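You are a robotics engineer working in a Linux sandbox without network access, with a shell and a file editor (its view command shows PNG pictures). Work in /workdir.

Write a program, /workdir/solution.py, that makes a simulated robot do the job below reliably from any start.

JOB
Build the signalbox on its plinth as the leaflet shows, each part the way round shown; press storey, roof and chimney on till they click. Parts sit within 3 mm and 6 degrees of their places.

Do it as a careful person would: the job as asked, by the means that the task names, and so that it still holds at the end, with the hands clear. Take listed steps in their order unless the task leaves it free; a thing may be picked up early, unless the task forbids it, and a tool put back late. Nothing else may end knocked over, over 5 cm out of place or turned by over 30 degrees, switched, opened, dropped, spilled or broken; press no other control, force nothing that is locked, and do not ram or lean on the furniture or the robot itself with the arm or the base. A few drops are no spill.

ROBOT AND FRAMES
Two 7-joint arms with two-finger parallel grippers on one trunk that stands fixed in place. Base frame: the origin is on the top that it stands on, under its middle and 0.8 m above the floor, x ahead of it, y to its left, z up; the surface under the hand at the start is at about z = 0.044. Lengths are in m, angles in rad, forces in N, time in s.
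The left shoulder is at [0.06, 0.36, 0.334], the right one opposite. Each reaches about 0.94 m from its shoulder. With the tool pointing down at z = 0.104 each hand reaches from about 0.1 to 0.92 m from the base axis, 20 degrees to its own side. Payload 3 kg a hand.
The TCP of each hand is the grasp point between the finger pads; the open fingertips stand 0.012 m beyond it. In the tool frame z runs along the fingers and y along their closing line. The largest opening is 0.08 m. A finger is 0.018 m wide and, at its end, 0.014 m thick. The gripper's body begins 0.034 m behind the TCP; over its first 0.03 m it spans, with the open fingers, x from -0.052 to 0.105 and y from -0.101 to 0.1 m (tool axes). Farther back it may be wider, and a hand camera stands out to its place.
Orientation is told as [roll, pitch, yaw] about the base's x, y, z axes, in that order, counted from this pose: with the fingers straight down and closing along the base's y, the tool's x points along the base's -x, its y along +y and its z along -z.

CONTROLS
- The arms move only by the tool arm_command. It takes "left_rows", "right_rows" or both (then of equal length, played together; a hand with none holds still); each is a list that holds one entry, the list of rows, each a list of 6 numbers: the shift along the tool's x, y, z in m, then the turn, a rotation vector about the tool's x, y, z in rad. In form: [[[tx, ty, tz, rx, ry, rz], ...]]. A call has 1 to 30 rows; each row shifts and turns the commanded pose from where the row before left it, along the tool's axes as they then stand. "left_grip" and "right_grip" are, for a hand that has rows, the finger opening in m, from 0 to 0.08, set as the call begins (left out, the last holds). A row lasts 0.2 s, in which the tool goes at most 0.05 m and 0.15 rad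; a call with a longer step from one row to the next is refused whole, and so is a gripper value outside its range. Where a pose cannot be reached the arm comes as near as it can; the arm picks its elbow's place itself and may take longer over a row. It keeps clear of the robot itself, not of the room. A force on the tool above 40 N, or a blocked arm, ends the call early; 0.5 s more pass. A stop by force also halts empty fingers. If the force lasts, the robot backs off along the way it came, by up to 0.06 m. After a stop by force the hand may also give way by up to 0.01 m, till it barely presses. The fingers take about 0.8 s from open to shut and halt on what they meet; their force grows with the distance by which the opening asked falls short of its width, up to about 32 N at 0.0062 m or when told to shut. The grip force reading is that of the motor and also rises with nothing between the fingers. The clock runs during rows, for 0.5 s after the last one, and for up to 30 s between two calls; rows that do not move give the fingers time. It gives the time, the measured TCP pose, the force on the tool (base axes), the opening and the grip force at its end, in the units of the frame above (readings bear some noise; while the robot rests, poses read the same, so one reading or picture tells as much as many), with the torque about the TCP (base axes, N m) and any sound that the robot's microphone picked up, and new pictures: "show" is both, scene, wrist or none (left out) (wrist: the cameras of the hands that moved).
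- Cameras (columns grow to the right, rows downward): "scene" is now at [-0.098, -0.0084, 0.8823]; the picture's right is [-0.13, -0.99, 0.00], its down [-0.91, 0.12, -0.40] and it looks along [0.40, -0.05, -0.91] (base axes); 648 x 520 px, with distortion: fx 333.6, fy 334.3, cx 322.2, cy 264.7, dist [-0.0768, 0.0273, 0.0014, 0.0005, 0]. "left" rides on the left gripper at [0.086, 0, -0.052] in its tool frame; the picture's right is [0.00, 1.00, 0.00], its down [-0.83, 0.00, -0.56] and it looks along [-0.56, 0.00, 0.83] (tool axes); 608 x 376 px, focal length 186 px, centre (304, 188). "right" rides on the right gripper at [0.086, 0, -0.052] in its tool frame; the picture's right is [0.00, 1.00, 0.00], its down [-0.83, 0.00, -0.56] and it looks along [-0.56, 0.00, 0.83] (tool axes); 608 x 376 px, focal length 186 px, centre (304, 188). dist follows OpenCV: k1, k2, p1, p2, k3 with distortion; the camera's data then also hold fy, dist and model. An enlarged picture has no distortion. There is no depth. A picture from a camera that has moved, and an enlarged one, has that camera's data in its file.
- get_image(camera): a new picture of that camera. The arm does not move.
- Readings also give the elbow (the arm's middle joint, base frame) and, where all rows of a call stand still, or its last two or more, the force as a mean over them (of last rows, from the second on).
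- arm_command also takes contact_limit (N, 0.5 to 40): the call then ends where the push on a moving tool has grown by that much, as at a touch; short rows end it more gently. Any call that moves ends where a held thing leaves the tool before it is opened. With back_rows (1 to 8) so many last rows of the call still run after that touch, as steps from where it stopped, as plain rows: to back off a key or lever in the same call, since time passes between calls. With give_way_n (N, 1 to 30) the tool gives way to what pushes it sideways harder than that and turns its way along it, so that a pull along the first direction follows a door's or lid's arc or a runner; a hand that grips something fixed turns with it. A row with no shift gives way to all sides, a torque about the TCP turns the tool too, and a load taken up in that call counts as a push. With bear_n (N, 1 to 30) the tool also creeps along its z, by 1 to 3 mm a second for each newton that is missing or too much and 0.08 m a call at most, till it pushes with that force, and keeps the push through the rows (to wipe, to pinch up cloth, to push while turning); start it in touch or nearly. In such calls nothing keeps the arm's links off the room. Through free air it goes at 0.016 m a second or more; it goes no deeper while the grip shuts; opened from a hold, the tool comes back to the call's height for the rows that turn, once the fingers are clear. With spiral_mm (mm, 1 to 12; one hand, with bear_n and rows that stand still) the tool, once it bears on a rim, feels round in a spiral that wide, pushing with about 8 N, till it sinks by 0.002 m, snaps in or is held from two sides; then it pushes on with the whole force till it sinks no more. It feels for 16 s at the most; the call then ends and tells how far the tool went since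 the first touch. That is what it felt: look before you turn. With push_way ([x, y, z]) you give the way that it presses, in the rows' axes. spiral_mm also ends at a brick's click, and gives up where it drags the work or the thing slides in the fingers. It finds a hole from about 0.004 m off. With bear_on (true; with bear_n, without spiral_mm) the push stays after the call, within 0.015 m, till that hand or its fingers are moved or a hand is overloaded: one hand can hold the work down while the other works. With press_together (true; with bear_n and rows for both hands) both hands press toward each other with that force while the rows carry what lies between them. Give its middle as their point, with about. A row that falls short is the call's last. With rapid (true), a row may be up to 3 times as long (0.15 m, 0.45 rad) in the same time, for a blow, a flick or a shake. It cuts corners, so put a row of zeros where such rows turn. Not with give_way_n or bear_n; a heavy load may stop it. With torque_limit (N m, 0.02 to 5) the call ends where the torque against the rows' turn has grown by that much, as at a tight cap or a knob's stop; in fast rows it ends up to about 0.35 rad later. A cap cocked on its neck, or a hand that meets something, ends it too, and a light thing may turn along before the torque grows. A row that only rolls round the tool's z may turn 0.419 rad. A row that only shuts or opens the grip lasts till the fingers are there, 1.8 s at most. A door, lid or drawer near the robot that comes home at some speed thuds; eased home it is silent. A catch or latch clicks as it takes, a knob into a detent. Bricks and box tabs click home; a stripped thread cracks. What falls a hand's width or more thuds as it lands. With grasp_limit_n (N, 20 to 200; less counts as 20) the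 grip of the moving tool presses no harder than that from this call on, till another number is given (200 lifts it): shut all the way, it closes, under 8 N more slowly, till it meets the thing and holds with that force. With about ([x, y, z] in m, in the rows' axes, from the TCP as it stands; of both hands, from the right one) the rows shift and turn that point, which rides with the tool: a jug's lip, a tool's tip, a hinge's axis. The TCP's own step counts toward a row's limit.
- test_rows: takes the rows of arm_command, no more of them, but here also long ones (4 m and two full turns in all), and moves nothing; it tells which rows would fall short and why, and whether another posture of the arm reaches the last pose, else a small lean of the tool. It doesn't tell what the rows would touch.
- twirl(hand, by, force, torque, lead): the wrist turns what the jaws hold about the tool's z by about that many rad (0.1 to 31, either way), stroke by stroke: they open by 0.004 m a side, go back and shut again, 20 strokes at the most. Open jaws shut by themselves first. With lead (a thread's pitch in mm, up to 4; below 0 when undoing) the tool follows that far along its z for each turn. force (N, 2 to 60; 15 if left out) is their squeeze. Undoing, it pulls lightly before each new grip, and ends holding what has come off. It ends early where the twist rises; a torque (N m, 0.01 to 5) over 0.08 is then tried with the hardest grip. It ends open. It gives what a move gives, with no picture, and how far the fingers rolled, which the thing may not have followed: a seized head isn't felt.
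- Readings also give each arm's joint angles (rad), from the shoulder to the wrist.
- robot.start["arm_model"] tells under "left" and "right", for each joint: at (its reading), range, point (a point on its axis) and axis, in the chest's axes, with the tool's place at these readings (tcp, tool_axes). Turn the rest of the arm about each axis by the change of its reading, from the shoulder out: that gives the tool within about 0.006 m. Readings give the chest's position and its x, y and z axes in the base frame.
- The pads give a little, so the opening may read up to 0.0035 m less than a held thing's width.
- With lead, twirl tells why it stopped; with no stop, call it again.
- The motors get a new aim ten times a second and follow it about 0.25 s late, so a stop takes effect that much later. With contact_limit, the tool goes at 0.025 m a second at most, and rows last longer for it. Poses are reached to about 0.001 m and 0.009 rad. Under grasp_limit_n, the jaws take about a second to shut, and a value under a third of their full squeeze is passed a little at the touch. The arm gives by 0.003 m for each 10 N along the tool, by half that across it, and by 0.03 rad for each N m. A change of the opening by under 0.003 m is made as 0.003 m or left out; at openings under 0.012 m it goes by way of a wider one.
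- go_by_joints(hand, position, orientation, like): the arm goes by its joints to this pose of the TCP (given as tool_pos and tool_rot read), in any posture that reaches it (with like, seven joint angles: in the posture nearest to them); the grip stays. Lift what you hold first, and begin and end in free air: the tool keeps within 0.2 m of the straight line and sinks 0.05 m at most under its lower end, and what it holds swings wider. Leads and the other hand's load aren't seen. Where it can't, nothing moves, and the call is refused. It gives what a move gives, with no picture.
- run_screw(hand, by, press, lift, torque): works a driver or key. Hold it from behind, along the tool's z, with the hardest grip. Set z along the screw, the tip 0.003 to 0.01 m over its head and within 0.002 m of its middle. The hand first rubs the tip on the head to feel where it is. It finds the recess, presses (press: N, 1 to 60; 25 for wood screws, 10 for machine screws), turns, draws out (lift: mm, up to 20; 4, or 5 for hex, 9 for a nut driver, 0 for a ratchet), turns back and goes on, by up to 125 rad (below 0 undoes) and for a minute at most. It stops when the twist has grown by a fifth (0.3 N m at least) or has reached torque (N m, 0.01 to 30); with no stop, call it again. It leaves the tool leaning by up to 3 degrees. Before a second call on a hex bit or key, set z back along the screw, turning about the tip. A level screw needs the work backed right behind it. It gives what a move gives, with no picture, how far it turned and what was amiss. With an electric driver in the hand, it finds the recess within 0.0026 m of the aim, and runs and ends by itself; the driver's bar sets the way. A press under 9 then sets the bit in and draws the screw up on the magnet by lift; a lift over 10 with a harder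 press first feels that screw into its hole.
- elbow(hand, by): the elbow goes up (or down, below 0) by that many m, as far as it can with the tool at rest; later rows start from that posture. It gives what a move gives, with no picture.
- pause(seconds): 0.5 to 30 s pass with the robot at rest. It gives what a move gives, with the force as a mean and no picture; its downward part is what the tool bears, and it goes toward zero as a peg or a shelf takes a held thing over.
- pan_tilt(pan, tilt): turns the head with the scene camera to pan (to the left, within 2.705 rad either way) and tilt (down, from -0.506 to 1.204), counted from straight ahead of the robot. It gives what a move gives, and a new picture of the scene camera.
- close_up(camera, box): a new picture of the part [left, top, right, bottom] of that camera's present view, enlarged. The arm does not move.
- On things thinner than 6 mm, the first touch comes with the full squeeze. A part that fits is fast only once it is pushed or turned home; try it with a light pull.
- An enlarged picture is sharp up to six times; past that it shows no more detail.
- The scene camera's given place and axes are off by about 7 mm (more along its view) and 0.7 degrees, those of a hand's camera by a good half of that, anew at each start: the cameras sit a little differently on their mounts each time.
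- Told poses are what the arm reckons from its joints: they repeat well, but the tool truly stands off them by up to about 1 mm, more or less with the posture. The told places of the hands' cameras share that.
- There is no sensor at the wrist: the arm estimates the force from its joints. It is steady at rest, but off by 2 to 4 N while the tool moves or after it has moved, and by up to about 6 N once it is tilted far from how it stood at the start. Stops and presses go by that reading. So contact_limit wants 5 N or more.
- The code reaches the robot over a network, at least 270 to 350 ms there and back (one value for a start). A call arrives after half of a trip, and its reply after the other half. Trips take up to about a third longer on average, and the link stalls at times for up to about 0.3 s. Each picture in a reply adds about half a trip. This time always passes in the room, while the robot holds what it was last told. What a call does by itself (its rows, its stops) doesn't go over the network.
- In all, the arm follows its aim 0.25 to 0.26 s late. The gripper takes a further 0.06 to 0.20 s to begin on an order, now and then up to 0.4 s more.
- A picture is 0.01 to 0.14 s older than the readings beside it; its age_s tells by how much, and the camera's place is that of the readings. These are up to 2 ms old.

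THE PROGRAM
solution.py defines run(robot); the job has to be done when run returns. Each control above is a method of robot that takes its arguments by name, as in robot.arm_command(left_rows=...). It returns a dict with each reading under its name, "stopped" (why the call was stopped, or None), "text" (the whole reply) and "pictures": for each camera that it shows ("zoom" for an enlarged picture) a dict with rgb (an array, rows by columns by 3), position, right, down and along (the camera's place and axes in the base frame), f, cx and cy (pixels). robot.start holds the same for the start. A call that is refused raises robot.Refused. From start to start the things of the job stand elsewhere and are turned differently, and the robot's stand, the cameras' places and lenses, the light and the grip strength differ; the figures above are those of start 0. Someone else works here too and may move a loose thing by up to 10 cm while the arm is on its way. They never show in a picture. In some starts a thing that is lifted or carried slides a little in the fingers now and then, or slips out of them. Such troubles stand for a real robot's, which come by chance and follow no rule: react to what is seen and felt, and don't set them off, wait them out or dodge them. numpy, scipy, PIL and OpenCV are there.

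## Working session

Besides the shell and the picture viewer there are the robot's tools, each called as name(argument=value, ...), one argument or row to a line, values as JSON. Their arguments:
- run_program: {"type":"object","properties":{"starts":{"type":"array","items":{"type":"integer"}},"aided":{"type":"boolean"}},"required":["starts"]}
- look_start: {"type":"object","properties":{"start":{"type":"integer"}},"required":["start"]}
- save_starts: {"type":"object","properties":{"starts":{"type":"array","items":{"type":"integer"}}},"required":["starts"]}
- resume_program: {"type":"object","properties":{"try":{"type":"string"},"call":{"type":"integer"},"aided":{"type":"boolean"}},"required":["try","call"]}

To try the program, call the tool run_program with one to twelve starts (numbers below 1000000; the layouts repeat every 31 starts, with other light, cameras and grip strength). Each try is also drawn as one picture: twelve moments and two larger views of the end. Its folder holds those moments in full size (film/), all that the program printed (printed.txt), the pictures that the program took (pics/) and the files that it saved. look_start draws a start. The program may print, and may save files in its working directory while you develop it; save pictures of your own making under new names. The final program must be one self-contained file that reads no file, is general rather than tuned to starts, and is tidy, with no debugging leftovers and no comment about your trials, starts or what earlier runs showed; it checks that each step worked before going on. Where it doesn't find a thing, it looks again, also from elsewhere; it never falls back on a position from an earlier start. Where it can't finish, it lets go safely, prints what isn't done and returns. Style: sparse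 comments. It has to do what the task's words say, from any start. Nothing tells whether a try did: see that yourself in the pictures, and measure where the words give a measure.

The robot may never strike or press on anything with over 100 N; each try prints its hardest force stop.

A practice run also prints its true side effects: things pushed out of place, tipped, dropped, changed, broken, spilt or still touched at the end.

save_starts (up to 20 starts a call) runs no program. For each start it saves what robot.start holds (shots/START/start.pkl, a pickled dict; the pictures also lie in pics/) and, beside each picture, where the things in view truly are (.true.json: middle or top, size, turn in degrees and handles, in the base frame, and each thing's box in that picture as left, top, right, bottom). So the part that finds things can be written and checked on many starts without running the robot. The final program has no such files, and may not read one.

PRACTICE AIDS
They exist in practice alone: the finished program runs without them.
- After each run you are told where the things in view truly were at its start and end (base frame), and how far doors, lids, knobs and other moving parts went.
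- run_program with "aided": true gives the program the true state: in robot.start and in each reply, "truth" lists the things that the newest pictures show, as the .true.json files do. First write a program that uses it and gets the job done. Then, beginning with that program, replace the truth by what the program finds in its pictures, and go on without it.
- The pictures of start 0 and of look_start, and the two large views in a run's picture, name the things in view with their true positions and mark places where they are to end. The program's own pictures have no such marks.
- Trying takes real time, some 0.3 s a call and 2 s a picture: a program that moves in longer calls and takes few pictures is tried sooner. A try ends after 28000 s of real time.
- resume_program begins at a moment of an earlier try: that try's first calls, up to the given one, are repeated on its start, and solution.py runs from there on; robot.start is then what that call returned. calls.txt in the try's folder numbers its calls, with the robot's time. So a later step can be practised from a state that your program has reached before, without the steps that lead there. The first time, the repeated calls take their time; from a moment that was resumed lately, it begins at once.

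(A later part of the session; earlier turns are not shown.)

```bash
cd /workdir; cat src/a_geom.py src/b_arm.py src/c_vision.py
```

```text
import collections
import contextlib
import copy
import itertools

import cv2
import numpy as np
from scipy.spatial import ConvexHull
from scipy.spatial.transform import Rotation

MM = 1e-3
DEG = np.pi / 180
UP = np.array([0.0, 0.0, 1.0])
DOWN = np.diag([-1.0, 1.0, -1.0, 1.0])


# ---------------------------------------------------------------- poses

def unit(v):
    return v / np.maximum(np.linalg.norm(v, axis=-1, keepdims=True), 1e-12)


def pose(p=(0, 0, 0), turn=(0, 0, 0)):
    T = np.eye(4)
    T[:3, :3] = Rotation.from_rotvec(turn).as_matrix()
    T[:3, 3] = p
    return T


def shift(x=0.0, y=0.0, z=0.0):
    T = np.eye(4)
    T[:3, 3] = x, y, z
    return T


def standing_at(points):
    poses = np.tile(np.eye(4), (len(points), 1, 1))
    poses[:, :3, 3] = points
    return poses


def raised(T, height):
    return shift(z=height) @ T


def rot_x(a):
    return pose(turn=(a, 0, 0))


def rot_y(a):
    return pose(turn=(0, a, 0))


def rot_z(a):
    return pose(turn=(0, 0, a))


def inv(T):
    return np.linalg.inv(T)


def apply(T, p):
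    return np.asarray(p) @ T[:3, :3].T + T[:3, 3]


def turn_of(T):
    return Rotation.from_matrix(T[..., :3, :3]).as_rotvec()


def gap(A, B):
    return np.linalg.norm(A[:3, 3] - B[:3, 3]), np.linalg.norm(turn_of(inv(A) @ B))


def nudge(T, step):
    """Shift T by step[:3] and turn it about its own origin by step[3:], in outer axes."""
    out = pose(turn=step[3:]) @ T
    out[:3, 3] = T[:3, 3] + step[:3]
    return out


def offset(A, B):
    """The step that nudges A onto B."""
    return np.r_[B[:3, 3] - A[:3, 3], turn_of(B @ inv(A))]


def blend(A, B, s):
    return nudge(A, s * offset(A, B))


def heading(T):
    return np.arctan2(T[1, 0], T[0, 0])


# ---------------------------------------------------------------- shapes

GREEN, BRICK, BLACK, SLATE, CREAM, WOOD, BUSY, PLAIN, STEEL = range(9)


def block(xs, ys, zs, colour):
    return np.array(list(itertools.product(xs, ys, zs)), float), colour


def rod(x, y, radii, zs, colour, sides=16):
    a = (np.arange(sides) + 0.5) * 2 * np.pi / sides
    rings = [np.c_[x + r * np.cos(a), y + r * np.sin(a), np.full(sides, z)]
             for r, z in zip(np.broadcast_to(radii, 2), zs)]
    return np.vstack(rings), colour


def rim(xs, ys, zs, width, colour):
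    (x0, x1), (y0, y1) = xs, ys
    return [block(xs, (y0, y0 + width), zs, colour), block(xs, (y1 - width, y1), zs, colour),
            block((x0, x0 + width), (y0 + width, y1 - width), zs, colour),
            block((x1 - width, x1), (y0 + width, y1 - width), zs, colour)]


def mirrored(pieces, sx=(1, -1), sy=(1, -1)):
    return [(v * (a, b, 1), colour) for a in sx for b in sy for v, colour in pieces]


def sphere(n):
    z, a = 1 - (2 * np.arange(n) + 1) / n, np.arange(n) * np.pi * (3 - np.sqrt(5))
    return np.c_[np.sqrt(1 - z * z) * np.cos(a), np.sqrt(1 - z * z) * np.sin(a), z]


OUTLOOKS = sphere(240)


class Shape:
    """A union of coloured convex pieces (given in mm), with sample points on its edges and faces."""

    def __init__(self, pieces, spacing=3.0):
        random = np.random.default_rng(0)
        planes, edges, triangles = [], [], []
        for corners, _ in pieces:
            hull = ConvexHull(corners)
            faces = hull.equations
            triangles.append(np.concatenate([corners[hull.simplices] * MM, faces[:, None, :3]], 1))
            faces = faces[[i for i, f in enumerate(faces) if not (np.abs(faces[:i] - f).max(1) < 1e-6).any()]]
            planes.append(faces * (1, 1, 1, MM))
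            on = np.abs(corners @ faces[:, :3].T + faces[:, 3]) < 1e-6
            for i, j in zip(*np.nonzero(np.triu(on.astype(int) @ on.T == 2, 1))):
                run = corners[j] - corners[i]
                n = int(np.linalg.norm(run) / spacing + random.random())
                edges += [np.r_[(corners[i] + run * (k + 0.5) / n) * MM, unit(run), faces[on[i] & on[j], :3].ravel()]
                          for k in range(n)]
        self.planes = np.vstack(planes)
        self.first = np.cumsum([0] + [len(p) for p in planes[:-1]])
        self.colours = np.array([colour for _, colour in pieces])
        self.corners = np.vstack([v for v, _ in pieces]) * MM
        self.corners = self.corners[ConvexHull(self.corners).vertices]
        self.centre = (self.corners.min(0) + self.corners.max(0)) / 2
        self.radius = np.linalg.norm(self.corners - self.centre, axis=1).max()
        edges = random.permutation(np.array(edges))
        self.points, self.runs, self.normal_a, self.normal_b = np.split(edges[self._are_real(edges)], 4, axis=1)
        self.smooth = (self.normal_a * self.normal_b).sum(1) > 0.85
        self._scatter_spots(np.vstack(triangles), random)
        eyes = self.centre + max(0.25, 2 * self.radius) * OUTLOOKS
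        self.edge_shows = np.array([self.edges_seen(eye, 400) for eye in eyes])
        self.spot_shows = np.array([self.unhidden(eye, self.spots) for eye in eyes])

    def _scatter_spots(self, triangles, random):
        a, b, c, normals = triangles.transpose(1, 0, 2)
        area = np.linalg.norm(np.cross(b - a, c - a), axis=1)
        k = random.choice(len(area), 4000, p=area / area.sum())
        spots = np.einsum('nk,nkj->nj', random.dirichlet((1, 1, 1), len(k)), triangles[k, :3])
        colour = self.colours[self.piece_at(spots - 0.01 * MM * normals[k])]
        bare = (self.piece_at(spots + 0.05 * MM * normals[k]) < 0) & (colour < PLAIN)
        order = np.argsort(random.random(bare.sum()) * np.sqrt(np.bincount(colour[bare])[colour[bare]]))[:200]
        self.spots, self.spot_colours = spots[bare][order], colour[bare][order]

    def piece_at(self, p):
        inside = np.maximum.reduceat(p @ self.planes[:, :3].T + self.planes[:, 3], self.first, axis=1) < 0
        return np.where(inside.any(1), len(self.first) - 1 - inside[:, ::-1].argmax(1), -1)

    def _are_real(self, edges):
        """Drop edges that are buried, or are seams in a flat face of one colour."""
        u = edges[:, 6:9]
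        v = np.cross(edges[:, 3:6], u)
        ring = np.array([self.piece_at(edges[:, :3] + 0.1 * MM * (np.cos(a) * u + np.sin(a) * v))
                         for a in (np.arange(24) + 0.5) * np.pi / 12])
        filled = (ring >= 0).sum(0)
        colour = self.colours[ring]
        mixed = np.where(ring >= 0, colour, 99).min(0) != np.where(ring >= 0, colour, -1).max(0)
        smooth = (edges[:, 6:9] * edges[:, 9:]).sum(1) > 0.85
        return (filled > 0) & (filled < 24) & ((filled != 12) | mixed | smooth)

    def unhidden(self, eye, points):
        start = (eye @ self.planes[:, :3].T + self.planes[:, 3]).astype(np.float32)
        rate = ((points - eye) @ self.planes[:, :3].T).astype(np.float32)
        rate[rate == 0] = 1e-12
        t = -start / rate
        enter = np.maximum.reduceat(np.where(rate < 0, t, -np.inf), self.first, axis=1)
        leave = np.minimum.reduceat(np.where(rate > 0, t, np.inf), self.first, axis=1)
        hit = np.where(enter < leave - 1e-5, enter, np.inf).min(1)
        return (1 - hit) * np.linalg.norm(points - eye, axis=1) < 0.3 * MM

    def edges_seen(self, eye, count=None):
        part = slice(count)
        facing_a, facing_b = (((eye - self.points[part]) * n[part]).sum(1) > 0 for n in (self.normal_a, self.normal_b))
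        return self.unhidden(eye, self.points[part]) & np.where(self.smooth[part], facing_a != facing_b, facing_a | facing_b)


# ---------------------------------------------------------------- collision boxes

def solid(xs, ys, zs, T=np.eye(4)):
    """An oriented box (given in mm) as one row: centre, axes, half sizes."""
    span = np.array([xs, ys, zs]) * MM
    return np.r_[apply(T, span.mean(1)), T[:3, :3].ravel(), np.abs(span[:, 1] - span[:, 0]) / 2]


def split(boxes):
    return boxes[..., :3], boxes[..., 3:12].reshape(*boxes.shape[:-1], 3, 3), boxes[..., 12:]


def carried(T, boxes):
    c, R, h = split(np.asarray(boxes))
    turn = T[..., None, :3, :3]
    c = (turn @ c[..., None])[..., 0] + T[..., None, :3, 3]
    return np.concatenate([c, (turn @ R).reshape(*c.shape[:-1], 9), np.broadcast_to(h, c.shape)], -1)


def point_distance(points, boxes):
    c, R, h = split(boxes)
    local = points @ R.transpose(1, 0, 2).reshape(3, -1) - np.einsum('bi,bij->bj', c, R).ravel()
    out = np.abs(local.reshape(*points.shape[:-1], len(boxes), 3)) - h
    return np.sqrt((np.maximum(out, 0) ** 2).sum(-1)) + np.minimum(out.max(-1), 0)


def separation(moving, fixed, enough=0.03):
    """Least separating-axis gap between each set of moving boxes and the fixed boxes."""
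    least = np.full(len(moving), enough)
    if not len(fixed):
        return least
    reach = np.linalg.norm(moving[..., 12:], axis=-1)[..., None]
    n, i, j = np.nonzero(point_distance(moving[..., :3], fixed) < reach + enough)
    (ca, Ra, ha), (cb, Rb, hb) = split(moving[n, i]), split(fixed[j])
    R = Ra.transpose(0, 2, 1) @ Rb
    t = ((cb - ca)[:, None] @ Ra)[:, 0]
    A = np.abs(R)
    gaps = [np.abs(t) - ha - (A @ hb[..., None])[..., 0],
            np.abs((t[:, None] @ R)[:, 0]) - hb - (ha[:, None] @ A)[:, 0]]
    p, q = [1, 2, 0], [2, 0, 1]
    for k, u, v in zip(range(3), p, q):
        length = np.sqrt(np.maximum(1 - R[:, k] ** 2, 0))
        apart = (np.abs(t[:, [v]] * R[:, u] - t[:, [u]] * R[:, v]) - ha[:, [u]] * A[:, v] - ha[:, [v]] * A[:, u]
                 - hb[:, p] * A[:, k][:, q] - hb[:, q] * A[:, k][:, p])
        gaps.append(np.where(length > 0.02, apart / np.maximum(length, 0.02), -1))
    np.minimum.at(least, n, np.hstack(gaps).max(1))
    return least


NOTHING = np.zeros((0, 15))
PALM = np.array([
    solid((-20, 20), (-102, 102), (-108, -34)),
    solid((-53, -20), (-18, 18), (-80, -40)),
    solid((-14, 14), (-15, 15), (-14, 14), shift(0.092, 0, -0.064) @ rot_y(-34 * DEG)),
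    solid((-32, 32), (-6, 6), (-6, 6), shift(0.056, 0, -0.084) @ rot_y(-20 * DEG)),
    solid((-45, 45), (-45, 45), (-160, -96)),
    solid((-12, 12), (-104, 104), (-128, -108)),
    solid((-75, -20), (-75, 75), (-150, -108)),
])


def finger_boxes(width):
    w = width / MM / 2
    return np.array([box for s in (1, -1) for box in (
        solid((-9, 9), (s * w, s * (w + 14.5)), (-8, 12)),
        solid((-10, 10), (s * (w + 6), s * (w + 21)), (-18, -8)),
        solid((-10.5, 10.5), (s * (w + 6), s * (w + 27)), (-34, -18)))])


def hand_boxes(width):
    return np.vstack([PALM, finger_boxes(width)])


ROBOT_BOXES = np.array(
    [solid((-70, 50), (-50, 50), (0, 130)), solid((-25, 25), (-25, 25), (100, 950), rot_y(-9 * DEG))]
    + [box for y in (360, -360) for box in (solid((-100, 135), (y - 95, y + 95), (0, 35)),
                                            solid((-70, 130), (y - 72, y + 72), (0, 150)),
                                            solid((-5, 125), (y - 65, y + 65), (0, 280)))])
PEDESTAL_AXES = np.array([solid((60, 60), (y, y), (60, 140)) for y in (360, -360)])


# ---------------------------------------------------------------- arm kinematics

def turn_between(axis, u, v):
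    return np.arctan2(np.cross(u, v) @ axis, (u * v).sum(-1) - (u @ axis) * (v @ axis))


def two_turns(outer, inner, u, v, side):
    """Angles about two axes at right angles that take u to v, and whether there are any."""
    along_outer, along_inner = v @ outer, u @ inner
    rest = (v * v).sum(-1) - along_outer ** 2 - along_inner ** 2
    between = (np.multiply.outer(along_outer, outer) + np.multiply.outer(along_inner, inner)
               + np.multiply.outer(side * np.sqrt(np.abs(rest)), np.cross(outer, inner)))
    return turn_between(outer, between, v), turn_between(inner, u, between), rest > 0


class Kinematics:
    def __init__(self, model, chest):
        self.zero = np.array(model['at'])
        self.low, self.high = np.array(model['range']).T
        self.axes = unit(np.array(model['axis']))
        self.points = np.array(model['point']) + chest
        self.tool = np.eye(4)
        self.tool[:3, :3] = Rotation.from_matrix(np.array(model['tool_axes']).T).as_matrix()
        self.tool[:3, 3] = np.array(model['tcp']) + chest
        self.cross = np.array([np.cross(np.eye(3), a) for a in self.axes])
        self._place_balls()

    def _place_balls(self):
        shoulder, _, upper, elbow, wrist = self.points[:5]
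        a = self.axes
        fore = a[4] * np.sign(a[4] @ (wrist - elbow))
        balls = [(0, shoulder + s * 0.06 * a[1], 0.072) for s in (1, -1)]
        balls += [(1, shoulder + s * (upper - shoulder), 0.062) for s in (0.35, 0.6, 0.85)]
        balls += [(2, elbow + s * 0.055 * a[3], 0.068) for s in (1, -1)]
        balls += [(4, wrist - back * fore - out * a[5], r) for back, out, r in (
            (0.34, 0, 0.062), (0.28, 0, 0.062), (0.21, 0, 0.06), (0.14, 0.04, 0.05),
            (0.07, 0.07, 0.045), (0, 0.07, 0.058), (0, 0, 0.055))]
        balls += [(5, apply(self.tool, (0, 0, z)), 0.05) for z in (-0.19, -0.25)]
        balls += [(5, (wrist + apply(self.tool, (0, 0, -0.21))) / 2, 0.055)]
        self.arm_balls = len(balls)
        balls += [(6, apply(self.tool, p), r) for p, r in (
            ((0, 0, -0.135), 0.06), ((0, 0, -0.07), 0.055), ((0, 0.07, -0.075), 0.048),
            ((0, -0.07, -0.075), 0.048), ((0.09, 0, -0.065), 0.028), ((-0.035, 0, -0.06), 0.04),
            ((0, 0.04, -0.008), 0.03), ((0, -0.04, -0.008), 0.03))]
        self.ball_link, self.ball_at, self.ball_size = (np.array(x) for x in zip(*balls))

    def spin(self, joint, angles):
        t, K = np.asarray(angles)[:, None, None], self.cross[joint]
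        return np.eye(3) + np.sin(t) * K + (1 - np.cos(t)) * (K @ K)

    def frames(self, q):
        t = (np.atleast_2d(q) - self.zero)[..., None, None]
        G = np.zeros((len(t), 7, 4, 4))
        G[..., :3, :3] = np.eye(3) + np.sin(t) * self.cross + (1 - np.cos(t)) * (self.cross @ self.cross)
        G[..., :3, 3] = self.points - (G[..., :3, :3] @ self.points[..., None])[..., 0]
        G[..., 3, 3] = 1
        for i in range(1, 7):
            G[:, i] = G[:, i - 1] @ G[:, i]
        return G

    def forward(self, q):
        return self.frames(q)[:, 6] @ self.tool

    def balls(self, q):
        G = self.frames(q)[:, self.ball_link]
        return (G[..., :3, :3] @ self.ball_at[..., None])[..., 0] + G[..., :3, 3]

    def follow(self, goals, q, steps=6):
        """Postures that the arm comes to when it moves from q to nearby tool poses, and whether it gets there."""
        q = q + np.zeros((len(goals), 1))
        for k in range(steps + 1):
            G = self.frames(q)
            T = G[:, 6] @ self.tool
            error = np.c_[goals[:, :3, 3] - T[:, :3, 3],
                          0.3 * turn_of(goals[:, :3, :3] @ T[:, :3, :3].transpose(0, 2, 1))]
            if k == steps:
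                return q, np.linalg.norm(error, axis=1) < 0.001
            axes = (G[..., :3, :3] @ self.axes[..., None])[..., 0]
            points = (G[..., :3, :3] @ self.points[..., None])[..., 0] + G[..., :3, 3]
            Jt = np.concatenate([np.cross(axes, T[:, None, :3, 3] - points), 0.3 * axes], 2)
< truncated lines 365-487 >
...oss)).astype(np.int16) for f in (np.cos, np.sin))
        weight = (cv2.Canny(dx, dy, 30, 30, L2gradient=True) > 0) * np.clip((strength - 0.003) / 0.012, 0, 1)
        maps = []
        for k in range(8):
            aligned = np.maximum(-np.cos(2 * across - k * np.pi / 4) - 0.55, 0) / 0.45
            near = np.minimum(3.8 * blur((weight * aligned).astype(np.float32), 1.5), 1)
            maps.append(near - blur(near, 6))
        return maps

    def _colour_maps(self, level):
        r, g, b = np.log(blur(self.shrunk(level), 0.7) / self.arm.white + 8).transpose(2, 0, 1)
        red, warm, light = r - g, g - b, (r + g + b) / 3
        off_wood = np.abs(red - 0.45 * warm)
        grain = blur(np.abs(light - blur(light, 2.5)), 2)
        dark = 0.5 * (blur(light, 12) + np.log(np.median(self.rgb) + 8)) - light
        return [ramp(0.25 * warm - red, 0.13, 0.09), ramp(red - 0.45 * warm, 0.13, 0.12),
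                np.minimum(ramp(dark, 0.4, 0.3), ramp(-off_wood, -0.22, 0.1)),
                np.minimum(ramp(-np.hypot(red, warm + 0.05), -0.17, 0.07), ramp(grain, 0.017, 0.012)),
                0.5 * np.minimum(ramp(-np.abs(warm - 0.24), -0.19, 0.06), ramp(-off_wood, -0.13, 0.07)),
                0.5 * np.minimum(ramp(warm, 0.22, 0.12), ramp(-off_wood, -0.18, 0.08)),
                cv2.resize(self.busy(), light.shape[::-1], interpolation=cv2.INTER_AREA)]

    def busy(self):
        """Where edges of more than one direction lie close together, from -1 to 1."""
        if 'busy' not in self.levels:
            xx, xy, yy = (blur(product, 4) for product in self._gradients(0))
            weaker = np.sqrt(np.maximum(xx + yy - np.hypot(2 * xy, xx - yy), 1e-9) / 2)
            self.levels['busy'] = ramp(weaker - np.percentile(weaker, 30), 0.005, 0.004)
        return self.levels['busy']


def white_of(views):
    """The colour of the commonest near-grey surface."""
    pixels = np.vstack([view.shrunk(2).reshape(-1, 3) for view in views])
    pixels = np.log(pixels[(pixels.min(1) > 50) & (pixels.max(1) < 245)])
    tint = pixels - pixels.mean(1, keepdims=True)
    tint = tint[np.abs(tint).max(1) < 0.2]
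    coolness = tint[:, 2] - tint[:, 0]
    return np.exp(np.median(tint[coolness > np.percentile(coolness, 60)], axis=0)).astype(np.float32)


# ---------------------------------------------------------------- matching shapes to pictures

def likeness(shape, poses, views, tolerance, count):
    """How well each pose of the shape agrees with the pictures' edges and colours, from about 0 to 1."""
    edges, spots = shape.points[:min(count, 400)], shape.spots[:count // 2]
    n = len(edges)
    samples = np.c_[np.vstack([edges, spots]), np.ones(n + len(spots))].T.astype(np.float32)
    runs = shape.runs[:n].T.astype(np.float32)
    total, seen = np.zeros((2, len(poses), 2))
    centres = poses[:, :3, :3] @ shape.centre + poses[:, :3, 3]
    for view in views:
        uv, depth = view.project(centres)
        slack = (shape.radius * view.f / np.maximum(depth, 0.05))[:, None]
        near = np.flatnonzero((depth > 0.03) & (uv > -slack / 2).all(1) & (uv < view.size + slack / 2).all(1))
        if not len(near):
            continue
        level = int(np.clip(np.round(np.log2(tolerance * view.f / np.median(depth[near]) / 2.2)), 0, 3))
        maps, scale = view.evidence(level), 0.5 ** level
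        for batch in np.array_split(near, 1 + len(near) * count // 60000):
            M = (inv(view.camera) @ poses[batch])[:, :3].astype(np.float32)
            outlook = ((-(M[:, None, :, 3] @ M[:, :, :3])[:, 0] - shape.centre) @ OUTLOOKS.T).argmax(1)
            x, y, z = (M.transpose(1, 0, 2).reshape(-1, 4) @ samples).reshape(3, len(batch), -1)
            dx, dy, dz = (M[:, :, :3].transpose(1, 0, 2).reshape(-1, 3) @ runs).reshape(3, len(batch), -1)
            x, y = x / z, y / z
            u, v = (np.clip(w * np.float32(view.f) + np.float32(m + 0.5), 0, s - 1)
                    for w, m, s in zip((x, y), view.middle, view.size))
            shown = np.hstack([shape.edge_shows[outlook, :n], shape.spot_shows[outlook, :len(spots)]])
            shown &= (u > 0) & (v > 0) & (u < view.size[0] - 1) & (v < view.size[1] - 1)
            shown &= z < view.screen[v.astype(np.int32) >> 2, u.astype(np.int32) >> 2]
            kind = np.empty(u.shape, np.int32)
            kind[:, :n] = (np.arctan2(dy - y[:, :n] * dz, dx - x[:, :n] * dz) * np.float32(8 / np.pi) + 8.5).astype(np.int32) & 7
            kind[:, n:] = 8 + shape.spot_colours[:len(spots)]
            value = maps[kind, (v * scale).astype(np.int32), (u * scale).astype(np.int32)] * shown
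            total[batch] += np.c_[value[:, :n].sum(1), value[:, n:].sum(1)]
            seen[batch] += np.c_[shown[:, :n].sum(1), shown[:, n:].sum(1)]
    return total / 127 / (seen + (0.4 * n, 0.4 * len(spots) + 0.1)) @ (1.0, 0.4)


def jostle(shape, poses, spread, copies, random):
    """Copies of the poses, shifted and turned about the shape's middle at random; the first stays as it is."""
    steps = random.normal(size=(len(poses), copies, 6)) * spread * random.uniform(0.3, 1.3, (len(poses), copies, 1))
    steps *= random.random(steps.shape) < 0.6
    steps[:, 0] = 0
    out = np.repeat(poses[:, None], copies, axis=1)
    centres = out[..., :3, :3] @ shape.centre + out[..., :3, 3]
    out[..., :3, :3] = Rotation.from_rotvec(steps[..., 3:].reshape(-1, 3)).as_matrix().reshape(-1, copies, 3, 3) @ out[..., :3, :3]
    out[..., :3, 3] = centres + steps[..., :3] - out[..., :3, :3] @ shape.centre
    return out


def distinct(shape, poses, scores, count, apart):
    """Which poses are the best, leaving out any that lies close to a better one."""
    order = np.argsort(-scores)[:60 * count]
    marks = poses[order, :3] @ np.c_[shape.centre + 0.6 * shape.radius * np.eye(3), np.ones(3)].T
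    kept = []
    while len(order) and len(kept) < count:
        kept.append(order[0])
        far = np.linalg.norm(marks - marks[0], axis=1).max(1) > apart
        order, marks = order[far], marks[far]
    return kept


def climb(shape, poses, views, tolerances, random, count=120, copies=40, unlikely=lambda poses: 0):
    """Improve each pose by random steps at ever finer tolerance; the best come first."""
    for tolerance in tolerances:
        spread = tolerance * np.repeat([0.8, 1.5 / shape.radius], 3)
        trials = jostle(shape, poses, spread, copies, random)
        flat = trials.reshape(-1, 4, 4)
        scores = (likeness(shape, flat, views, tolerance, count) - unlikely(flat)).reshape(len(poses), copies)
        poses, scores = trials[np.arange(len(poses)), scores.argmax(1)], scores.max(1)
    order = np.argsort(-scores)
    return poses[order], scores[order]


def edge_offsets(view, points, runs, span):
    """Edges of the picture across each model edge: their offsets in pixels, their weights, and the way across."""
    uv = view.project(points)[0]
    along = unit(view.project(points + 1e-4 * runs)[0] - uv)
    across = np.c_[-along[:, 1], along[:, 0]]
    steps = np.arange(-span - 2, span + 3.0)
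    grid = (uv[:, None, None] + steps[:, None, None] * across[:, None, None]
            + np.linspace(-3, 3, 5)[:, None] * along[:, None, None]).reshape(len(uv), -1, 2).astype(np.float32)
    profile = cv2.remap(view.tone(), grid[..., 0], grid[..., 1], cv2.INTER_LINEAR, borderMode=cv2.BORDER_REPLICATE)
    profile = profile.reshape(len(uv), len(steps), 5, 3).mean(2)
    slope = np.linalg.norm(profile[:, 2:] - profile[:, :-2], axis=2)
    a, b, c = slope[:, :-2], slope[:, 1:-1], slope[:, 2:]
    offsets = steps[2:-2] + np.clip(0.5 * (a - c) / np.minimum(a - 2 * b + c, -1e-9), -0.5, 0.5)
    weights = ((b >= a) & (b > c)) * np.clip((b - 0.012) / 0.04, 0, 1) * b / (slope.max(1, keepdims=True) + 1e-6)
    return offsets, weights, across


def within(millimetres, degrees):
    """The firmness (inverse covariance) of a pose that is known that well."""
    return np.diag(np.r_[np.ones(3) * millimetres * MM, np.ones(3) * degrees * DEG] ** -2.0)


Fit = collections.namedtuple('Fit', 'pose firmness share seen')


def fit(shape, T, views, spans=(1.5, 1.0, 0.6, 0.5), prior=None):
    """Pull the shape's edges onto the pictures' edges. The prior is a pose and its firmness."""
    home, hold = prior or (T, within(30, 30))
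    firmness, share, seen = hold, 0.0, 0
    for span in spans:
        rows = []
        for view in views:
            eye = view.camera[:3, 3]
            points = apply(T, shape.points)
            shown = view.shows(points) & shape.edges_seen(apply(inv(T), eye))
            if shown.sum() < 4:
                continue
            points = points[shown]
            local = apply(inv(view.camera), points)
            pixels = max(2.0, span * MM * view.f / np.median(local[:, 2]))
            offsets, weights, across = edge_offsets(view, points, shape.runs[shown] @ T[:3, :3].T, int(1.5 * pixels))
            pull = np.c_[across, -(across * local[:, :2]).sum(1) / local[:, 2]] * view.f / local[:, 2:] @ view.camera[:3, :3].T
            rows.append((np.c_[pull, np.cross(points - T[:3, 3], pull)], offsets, weights, pixels / 2.5))
        if not rows:
            break
        step, strayed = np.zeros(6), offset(home, T)
        for width in (1.5, 1.2, 1, 1):
            firmness, push, matched = hold.copy(), -hold @ strayed, []
            for J, offsets, weights, sigma in rows:
                belief = weights * np.exp(-0.5 * ((offsets - (J @ step)[:, None]) / (width * sigma)) ** 2)
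                matched.append(belief.sum(1) / (belief.sum(1) + 0.25))
                aim = (belief * offsets).sum(1) / (belief.sum(1) + 1e-9)
                weighted = J.T * matched[-1] / (2 * sigma) ** 2
                firmness, push = firmness + weighted @ J, push + weighted @ aim
            step = np.linalg.solve(firmness, push)
        T, matched = nudge(T, step), np.concatenate(matched)
        share, seen = (matched > 0.45).mean(), len(matched)
    return Fit(T, firmness, share, seen)


def agreement(shape, found, views):
    return likeness(shape, found.pose[None], views, 0.8 * MM, 400)[0] + 0.5 * found.share


def resting(shape, turn):
    """The shape turned so, with its middle over the origin and its lowest point on it."""
    middle = apply(turn, shape.centre)
    return shift(-middle[0], -middle[1], -apply(turn, shape.corners)[:, 2].min()) @ turn


def is_steady(shape, turn):
    """Whether the shape stands safely on a level top when it is turned so."""
    corners = apply(resting(shape, turn), shape.corners)
    foot = corners[corners[:, 2] < 0.0012, :2]
    return len(foot) > 2 and np.ptp(foot, axis=0).min() > 0.25 * corners[:, 2].max() and (foot.min(0) < 0.002).all() and (foot.max(0) > -0.002).all()


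def sweep(part, rests, places, views, scene, random, count=6):
    """The likeliest poses of a part that rests at one of the places in the scene, with their scores."""
    def unlikely(poses):
        clear = separation(carried(poses, part.body), scene, 0.015)
        return 15 * np.maximum(np.abs(clear) - 0.003, 0) if len(scene) else 0

    shape = part.shape
    middles = places[:, :3, 3] + (0, 0, 0.015)
    total, seen = np.zeros((2, len(places)))
    for view in views:
        uv, depth = view.project(middles)
        shown = view.shows(middles)
        if shown.any():
            sigma = 0.2 * shape.radius * view.f / np.median(depth[shown])
            u, v = (uv[shown] / 2).astype(int).T
            hue, busy = (blur(np.maximum(view.evidence(1)[8 + k], 0) / np.float32(127), sigma)[v, u] for k in (part.colour, BUSY))
            total[shown] += np.sqrt((hue + 0.02) * busy)
            seen[shown] += 1
    stances = np.array([rot_z(yaw) @ resting(shape, rest) for rest in rests
                        for yaw in np.arange(0, 2 * np.pi / (part.turns if rest[2, 2] == 1 else 1), 0.009 / shape.radius)])
    places = places[np.argsort(-total / (seen + 0.5))[:min(1000, 300000 // len(stances))]]
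    poses = (places[:, None] @ stances).reshape(-1, 4, 4)
    coarse = min(0.005, 0.12 * shape.radius)
    poses = poses[np.argsort(-likeness(shape, poses, views, coarse, 40))[:4000]]
    scores = likeness(shape, poses, views, coarse, 160) - unlikely(poses)
    for kept, tolerances, samples in ((50, [coarse] * 6, 100), (2 * count, [coarse] * 4 + [coarse / 2] * 6, 200)):
        poses = poses[distinct(shape, poses, scores, kept, 0.3 * shape.radius)]
        poses, scores = climb(shape, poses, views, tolerances, random, samples, 30, unlikely)
    best = distinct(shape, poses, scores, count, 0.3 * shape.radius)
    return poses[best], scores[best]


class Sighting:
    """A part's pose as each of several pictures shows it alone."""

    def __init__(self, part, T, views, tolerances, random):
        self.pose, self.home, self.hold, self.rows = T, T, within(100, 100), []
        wobble = inv(within(0.4, 0.08))
        if part.turns > 4:
            wobble[3:, 3:] += np.outer(T[:3, 2], T[:3, 2])
        shares, scores = [], []
        for view in views:
            found = fit(part.shape, climb(part.shape, np.array([T] * 3), [view], tolerances, random, 200, 30)[0][0], [view])
            seen = min(part.copies(found.pose), key=lambda copy: gap(copy, T)[1])
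            self.rows.append((view.arm, view.told, inv(view.camera) @ seen, inv(inv(found.firmness) + wobble) * found.share ** 2))
            shares.append(found.share)
            scores.append(likeness(part.shape, seen[None], [view], 0.8 * MM, 400)[0])
        self.shares, self.scores = np.array(shares), np.array(scores)
        self.trust = np.ones(len(views))

    def merit(self):
        return (self.scores + 0.5 * self.shares).mean()


def reconcile(sightings, arms):
    """Find how the cameras sit on their mounts, and the sighted poses, so that all pictures agree."""
    slots = np.eye(6 * (len(arms) + len(sightings))).reshape(len(arms) + len(sightings), 6, -1)
    for leeway in (3000, 300, 60, 20, 20, 20):
        rows = [(J, -offset(np.eye(4), arm.mount_error), within(5, 0.5)) for arm, J in zip(arms, slots)]
        for sighting, J in zip(sightings, slots[len(arms):]):
            rows.append((J, offset(sighting.pose, sighting.home), sighting.hold))
            for k, (arm, told, local, W) in enumerate(sighting.rows):
                camera = told @ arm.mount_error
                R, error = camera[:3, :3], offset(sighting.pose, camera @ local)
                mount = np.block([[R, R @ np.cross(local[:3, 3], np.eye(3))], [np.zeros((3, 3)), R]])
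                sighting.trust[k] = 1 / (1 + error @ W @ error / leeway)
                rows.append((J - mount @ slots[arms.index(arm)], error, sighting.trust[k] * W))
        steps = np.linalg.solve(sum(J.T @ W @ J for J, _, W in rows), sum(J.T @ W @ e for J, e, W in rows)).reshape(-1, 6)
        for arm, step in zip(arms, steps):
            arm.mount_error = arm.mount_error @ pose(step[:3], step[3:])
        for sighting, step in zip(sightings, steps[len(arms):]):
            sighting.pose = nudge(sighting.pose, step)
```

```bash
cd /workdir; cat src/d_motion.py
```

```text
# ---------------------------------------------------------------- motion

PARKED = np.array([0, -0.75, 0, 1.6, 0, 2.0, 0])
WAYS_OUT = unit(np.array([(0, 0, 1), (-1, 0, 1), (-1, 0, 0.2), (-0.5, 1, 1), (-0.5, -1, 1), (1, 0, 1.5), (0, 1, 0.3), (0, -1, 0.3)]))
DETOURS = standing_at(np.kron([[0.04], [0.09], [0.16], [0.24]], WAYS_OUT[:6]))


class Trouble(Exception):
    pass


class NoWay(Trouble):
    pass


class Declined(Trouble):
    pass


class Shifted(Trouble):
    pass


class Arm:
    def __init__(self, rig, name):
        self.rig, self.name = rig, name
        start = rig.robot.start
        self.kin = Kinematics(start['arm_model'][name], np.array(start['chest position']))
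        self.read(start)
        self.aim = self.tool.copy()
        self.opening = self.width
        self.holds, self.hold, self.held_width, self.span, self.is_sure = None, None, 0.0, 0.0, True
        self.mount_error, self.white = np.eye(4), np.ones(3, np.float32)
        self.other, self.trail = None, []

    def read(self, reply):
        if self.name + '_tool_pos' in reply:
            turn = Rotation.from_euler('xyz', reply[self.name + '_tool_rot']).as_rotvec()
            self.tool = pose(reply[self.name + '_tool_pos'], turn) @ DOWN
            self.q = np.array(reply[self.name + '_joint angles'])
            self.width = reply[self.name + '_width']
            self.force = np.array(reply[self.name + '_contact_force'])

    def check_hold(self):
        part = self.holds
        if part is None:
            return
        part.pose = self.tool @ self.hold
        if self.width < 0.0006:
            self.holds, self.aim = None, self.tool.copy()
            part.dropped = self.rig.shaken = True
            part.forget()
            raise Trouble('the %s slipped out of the fingers' % part.name)
        if abs(self.width - self.held_width) > 0.003:
            self.held_width, self.aim = self.width, self.tool.copy()
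            self.is_sure &= abs(self.width - self.span) < 0.003
            raise Shifted('the %s shifted in the fingers' % part.name)

    def link_margins(self, q, scene, alone=False):
        """Room that the links have beyond a safety distance: to the scene, to the other arm and to the robot's rest."""
        kin, rival = self.kin, self.other.kin
        balls, size = kin.balls(q), kin.ball_size
        links = slice(4, kin.arm_balls)
        free = point_distance(balls[:, links], scene).min(2) - size[links] - 0.008
        shy = size + np.where(np.arange(len(size)) < kin.arm_balls, 0.03, 0.012)
        theirs = np.linalg.norm(balls[:, 2:, None] - rival.balls(PARKED if alone else self.other.q), axis=3) - shy
        own = np.linalg.norm(balls[:, 11:, None] - balls[:, None, :4], axis=3) - size[:4]
        feet = point_distance(balls[:, 11:], PEDESTAL_AXES) - 0.092
        return np.c_[free.min(1), (theirs.min(2) - shy[2:]).min(1), (np.minimum(own.min(2) - 0.018, feet.min(2)) - size[11:]).min(1)]

    def surroundings(self, scene):
        return np.vstack([scene, carried(self.other.tool, self.other.load())])

    def load(self):
        if self.holds is None:
            return NOTHING
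        if self.is_sure:
            return carried(self.hold, self.holds.body)
        size = self.holds.shape.radius / MM
        return np.array([solid((-size, size), (-0.5 * size, 0.5 * size), (0, 12 + 1.5 * size))])

    def outline(self):
        return np.vstack([hand_boxes(self.width), self.load()])

    def eye(self):
        return self.tool @ CAMERA @ self.mount_error

    def bulk(self):
        """Boxes for the hand and the links as they stand."""
        balls, size = self.kin.balls(self.q)[0, :self.kin.arm_balls], self.kin.ball_size[:self.kin.arm_balls]
        links = np.c_[balls, np.tile(np.eye(3).ravel(), (len(balls), 1)), np.outer(size, [0.8] * 3)]
        return np.vstack([carried(self.tool, hand_boxes(self.width)), links])

    def margins(self, q, scene):
        q, scene = np.atleast_2d(q), self.surroundings(scene)
        return np.c_[separation(carried(self.kin.forward(q), self.outline()), scene), self.link_margins(q, scene)]

    def ease(self, q, scene, alone):
        """How good each posture is, up to 1; below 0 it won't do."""
        room = (self.link_margins(q, self.surroundings(scene), alone) - (0, 0 if alone else 0.012, 0)) / (0.03, 0.03 if alone else 0.06, 0.03)
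        value = np.minimum(room.min(1), (self.kin.slack(q) - 0.08) / 0.25)
        return np.minimum(value, 1) / (1 + 0.15 * q[:, 2] ** 2 + 0.04 * q[:, 4] ** 4)

    def nearness(self, q):
        return 1 / (1 + 0.2 * np.abs(q - self.q) @ (1, 1, 1, 1, 1, 1, 0.4))

    @contextlib.contextmanager
    def imagined(self, q):
        """Plan as if the arm stood in that posture."""
        real = self.q, self.tool
        self.q, self.tool = q, self.kin.forward(q)[0]
        try:
            yield
        finally:
            self.q, self.tool = real

    def reach(self, goals, scene, alone=False):
        """The best posture for each tool pose, and its ease."""
        best, ease = np.zeros((len(goals), 7)), np.full(len(goals), -1.0)
        which, q = self.kin.postures(np.asarray(goals)) if len(goals) else ([], [])
        if len(q):
            value = self.ease(q, scene, alone)
            order = np.argsort(value * self.nearness(q) ** (not alone))
            best[which[order]], ease[which[order]] = q[order], value[order]
        return best, ease

    def reach_around(self, goal, ends, scene):
        """Postures at the ends, from which straight moves pass through the goal; None if there are none."""
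        q = self.kin.postures(goal[None], 90)[1]
        if not len(q):
            return None
        value, found = self.ease(q, scene, True), []
        for end in ends:
            there, arrives = self.kin.follow(np.repeat(end[None], len(q), axis=0), q, 8)
            value = np.minimum(value, np.where(arrives, self.ease(there, scene, True) + 0.05, -1))
            found.append(there)
        best = np.argmax(np.minimum(value, 0.6) * self.nearness(q))
        return [there[best] for there in found] if value[best] > 0 else None

    def mileage(self, path):
        steps = np.vstack([np.linspace(a, b, 6) for a, b in zip(path, path[1:])])
        return np.linalg.norm(np.diff(self.kin.forward(steps)[:, :3, 3], axis=0), axis=1).sum() + 0.015 * len(path)

    def route(self, start, goal, scene, berth=(0.015, 0.015, 0.025, 0)):
        """Joint waypoints to goal: straight, else by way of places near the ends or passed before, else by a random search."""
        ends = np.array([start, goal])
        tight = self.margins(ends, scene) - 0.001

        def free(a, b):
            steps = np.linspace(a, b, 2 + int(np.abs(b - a).max() / 0.025))
            away = np.linalg.norm(steps[:, None] - ends, axis=2)[..., None]
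            need = np.minimum((tight + np.where(tight > 0, 0.01, 0.1) * away).min(1), berth)
            return all((self.margins(steps[k::4], scene) > need[k::4]).all() for k in (3, 1, 0, 2) if k < len(steps))

        if free(start, goal):
            return [start, goal]
        trees = []
        for end in ends:
            vias = self.kin.follow(DETOURS @ self.kin.forward(end), end, 8)[0]
            trees.append([[end]] + [[end, via] for via in vias if free(end, via)])
        back = [start]
        for via in self.trail[::-1]:
            if free(back[-1], via):
                back = back + [via]
                trees[0].append(back)
        for mine, theirs in sorted(itertools.product(*trees), key=lambda pair: self.mileage(pair[0] + pair[1][::-1]))[:250]:
            if free(mine[-1], theirs[-1]):
                return mine + theirs[::-1]
        paths = [path for path in (self.explore(trees, free) for _ in range(3)) if path]
        if not paths and berth[2]:
            return self.route(start, goal, scene, (0.008, 0.004, 0, 0))
        if not paths:
            raise NoWay('no free way for the %s arm' % self.name)
        return min((self.shorten(path, free) for path in paths), key=self.mileage)

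    def shorten(self, path, free):
        for _ in range(3):
            path = [q for a, b in zip(path, path[1:]) for q in (a, (a + b) / 2)] + path[-1:]
            kept = [0]
            while kept[-1] < len(path) - 1:
                i = kept[-1]
                kept.append(next(j for j in range(len(path) - 1, i, -1) if j == i + 1 or free(path[i], path[j])))
            path = [path[i] for i in kept][::-1]
        return path[::-1]

    def explore(self, trees, free):
        """Grow a random tree of paths from each end till the two meet."""
        def grow(tree, aim, strides):
            path = tree[np.linalg.norm(np.array([path[-1] for path in tree]) - aim, axis=1).argmin()]
            for _ in range(strides):
                left = np.linalg.norm(aim - path[-1])
                new = aim if left < 0.4 else path[-1] + (aim - path[-1]) * 0.4 / left
                if not free(path[-1], new):
                    break
                path = path + [new]
                tree.append(path)
                if left < 0.4:
                    break
            return path

        random, trees = self.rig.random, [list(tree) for tree in trees]
        ends = np.array([tree[0][0] for tree in trees])
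        low = np.maximum(ends.min(0) - 0.8, self.kin.low + 0.1)
        high = np.minimum(ends.max(0) + 0.8, self.kin.high - 0.1)
        for k in range(800):
            near = np.clip(random.normal(ends[0] + random.random() * (ends[1] - ends[0]), 0.35), low, high)
            mine = grow(trees[k % 2], near if k % 4 < 2 or k < 40 else random.uniform(low, high), 3)
            theirs = grow(trees[1 - k % 2], mine[-1], 20)
            if np.array_equal(mine[-1], theirs[-1]):
                return (mine + theirs[-2::-1])[::-1 if k % 2 else 1]
        return None

    def way_out(self, q, scene):
        """The posture to which a straight move takes the hand from close among things into the open."""
        tool, lengths = self.kin.forward(q)[0], np.arange(29) * 0.005
        ways = np.vstack([WAYS_OUT, -tool[:3, 2], unit(UP - tool[:3, 2])])
        tracks = standing_at((ways[:, None] * lengths[:, None]).reshape(-1, 3)) @ tool
        room = separation(carried(tracks, self.outline()), self.surroundings(scene), 0.012).reshape(len(ways), -1)
        gain = (room + 3 * np.minimum.accumulate(room, axis=1) - 4 * room[0, 0] - 0.03 * lengths).ravel()
        if gain.max() < 0.003:
            return q
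        there, arrives = self.kin.follow(tracks, q, 8)
        links = self.link_margins(np.vstack([q, there]), self.surroundings(scene))
        gain *= arrives & (links[1:] > np.minimum(links[0], 0.005) - 0.002).all(1)
        return there[gain.argmax()] if gain.max() > 0 else q

    def travel(self, goal, scene):
        """Go to a posture: by the joints through the open, slowly and straight where things are close."""
        end = self.way_out(goal, scene)
        for _ in range(6):
            start = self.way_out(self.q, scene)
            path = self.route(start, end, scene)
            self.trail = self.trail[-6:] + path
            if start is not self.q:
                self.creep(self.kin.forward(start)[0])
            if all(self.swing(a, b) for a, b in zip(path, path[1:])) or self.is_at(self.kin.forward(end)[0], 0.004):
                break
        else:
            raise NoWay('the %s arm strays from its way' % self.name)
        if end is not goal:
            self.creep(self.kin.forward(goal)[0])

    def creep(self, goal):
        stopped = self.move(goal, step=0.005, contact_limit=12)
        if stopped or not self.is_at(goal, 0.008):
            raise Trouble('the %s hand met something' % self.name)

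    def swing(self, a, b):
        """Go along a straight line of the joints: in short stretches where the robot might choose another way, and by rows
        where it might choose another posture. Tells whether the arm has kept to the line."""
        tools, length = self.kin.forward(np.linspace(a, b, 11)), np.abs(b - a).max()
        track = tools[:, :3, 3]
        bulge = np.linalg.norm(track - np.linspace(track[0], track[-1], 11), axis=1).max()
        sag = min(track[0, 2], track[-1, 2]) - track[:, 2].min()
        awkward = (self.holds or self.width < 0.002 or b[1] < -0.8 or self.kin.slack(b) < 0.15
                   or self.link_margins(b, ROBOT_BOXES)[0, 1:].min() < 0.012)
        leans_back = b[1] < (-0.6 if track[-1, 2] > 0.45 else -1.3) and not np.allclose(b, PARKED)
        if bulge > 0.12 or sag > 0.03 or awkward and length > 0.45 or leans_back or not self.go_by_joints(tools[-1], b):
            if length > 0.3:
                return self.swing(a, (a + b) / 2) and self.swing((a + b) / 2, b)
            if self.move(*tools[2::2], step=0.03) or not self.is_at(tools[-1], 0.01):
                raise NoWay('the %s arm did not get through' % self.name)
        return np.abs(self.kin.balls(self.q) - self.kin.balls(b))[0, 2:].max() < 0.05

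    def go_by_joints(self, goal, q):
        angles = Rotation.from_matrix((goal @ DOWN)[:3, :3]).as_euler('xyz')
        try:
            stopped = self.rig.call('go_by_joints', hand=self.name, position=goal[:3, 3].tolist(),
                                    orientation=angles.tolist(), like=q.tolist())['stopped']
        except Declined:
            return False
        self.aim = self.tool.copy() if stopped else goal
        if stopped:
            raise NoWay(stopped)
        return True

    def is_at(self, goal, tolerance):
        distance, angle = gap(goal, self.tool)
        return distance < tolerance and angle < 10 * tolerance

    def rows(self, goals, step):
        rows, at = [], self.aim
        for goal in goals:
            distance, angle = gap(at, goal)
            n = max(1, int(np.ceil(max(distance / step, angle / min(0.12, 8 * step)) - 1e-6)))
            track = [blend(at, goal, k / n) for k in range(n + 1)]
            rows += [np.r_[D[:3, 3], turn_of(D)].tolist() for D in (inv(a) @ b for a, b in zip(track, track[1:]))]
            at = goal
        return rows

    def move(self, *goals, step=0.02, grip=None, **options):
        """Move in straight lines through the tool poses; tells why it stopped, if it did."""
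        rows = self.rows(goals, step)
        if grip is not None:
            self.opening = options[self.name + '_grip'] = float(np.clip(grip, 0, 0.08))
        for k in range(0, len(rows), 30):
            reply = self.rig.call('arm_command', **{self.name + '_rows': [rows[k:k + 30]]}, **options)
            if reply['stopped']:
                self.aim = self.tool.copy()
                return reply['stopped']
        self.aim = goals[-1].copy() if self.is_at(goals[-1], 0.006) else self.tool.copy()
        return None

    def bear(self, force, way, rows=6, **options):
        """Push along the way with that force."""
        self.move(*[self.aim] * rows, bear_n=force, push_way=(unit(way) @ self.aim[:3, :3]).tolist(), **options)
        self.aim = self.tool.copy()

    def grip(self, opening, **options):
        return self.move(self.aim, grip=opening, **options)


class Rig:
    def __init__(self, robot):
        self.robot = robot
        self.random = np.random.default_rng(0)
        self.left, self.right = Arm(self, 'left'), Arm(self, 'right')
        self.left.other, self.right.other = self.right, self.left
        self.arms, self.clock, self.clicks, self.shaken = [self.left, self.right], 0.0, 0, False

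    def call(self, control, **arguments):
        try:
            reply = getattr(self.robot, control)(**arguments)
        except self.robot.Refused as refusal:
            raise Declined(str(refusal)) from None
        self.clock = reply.get('time_s', self.clock)
        self.clicks += any(line.startswith('heard') and ('snap' in line or 'click' in line) for line in reply['text'].splitlines())
        for arm in self.arms:
            arm.read(reply)
        for arm in self.arms:
            arm.check_hold()
        return reply
```

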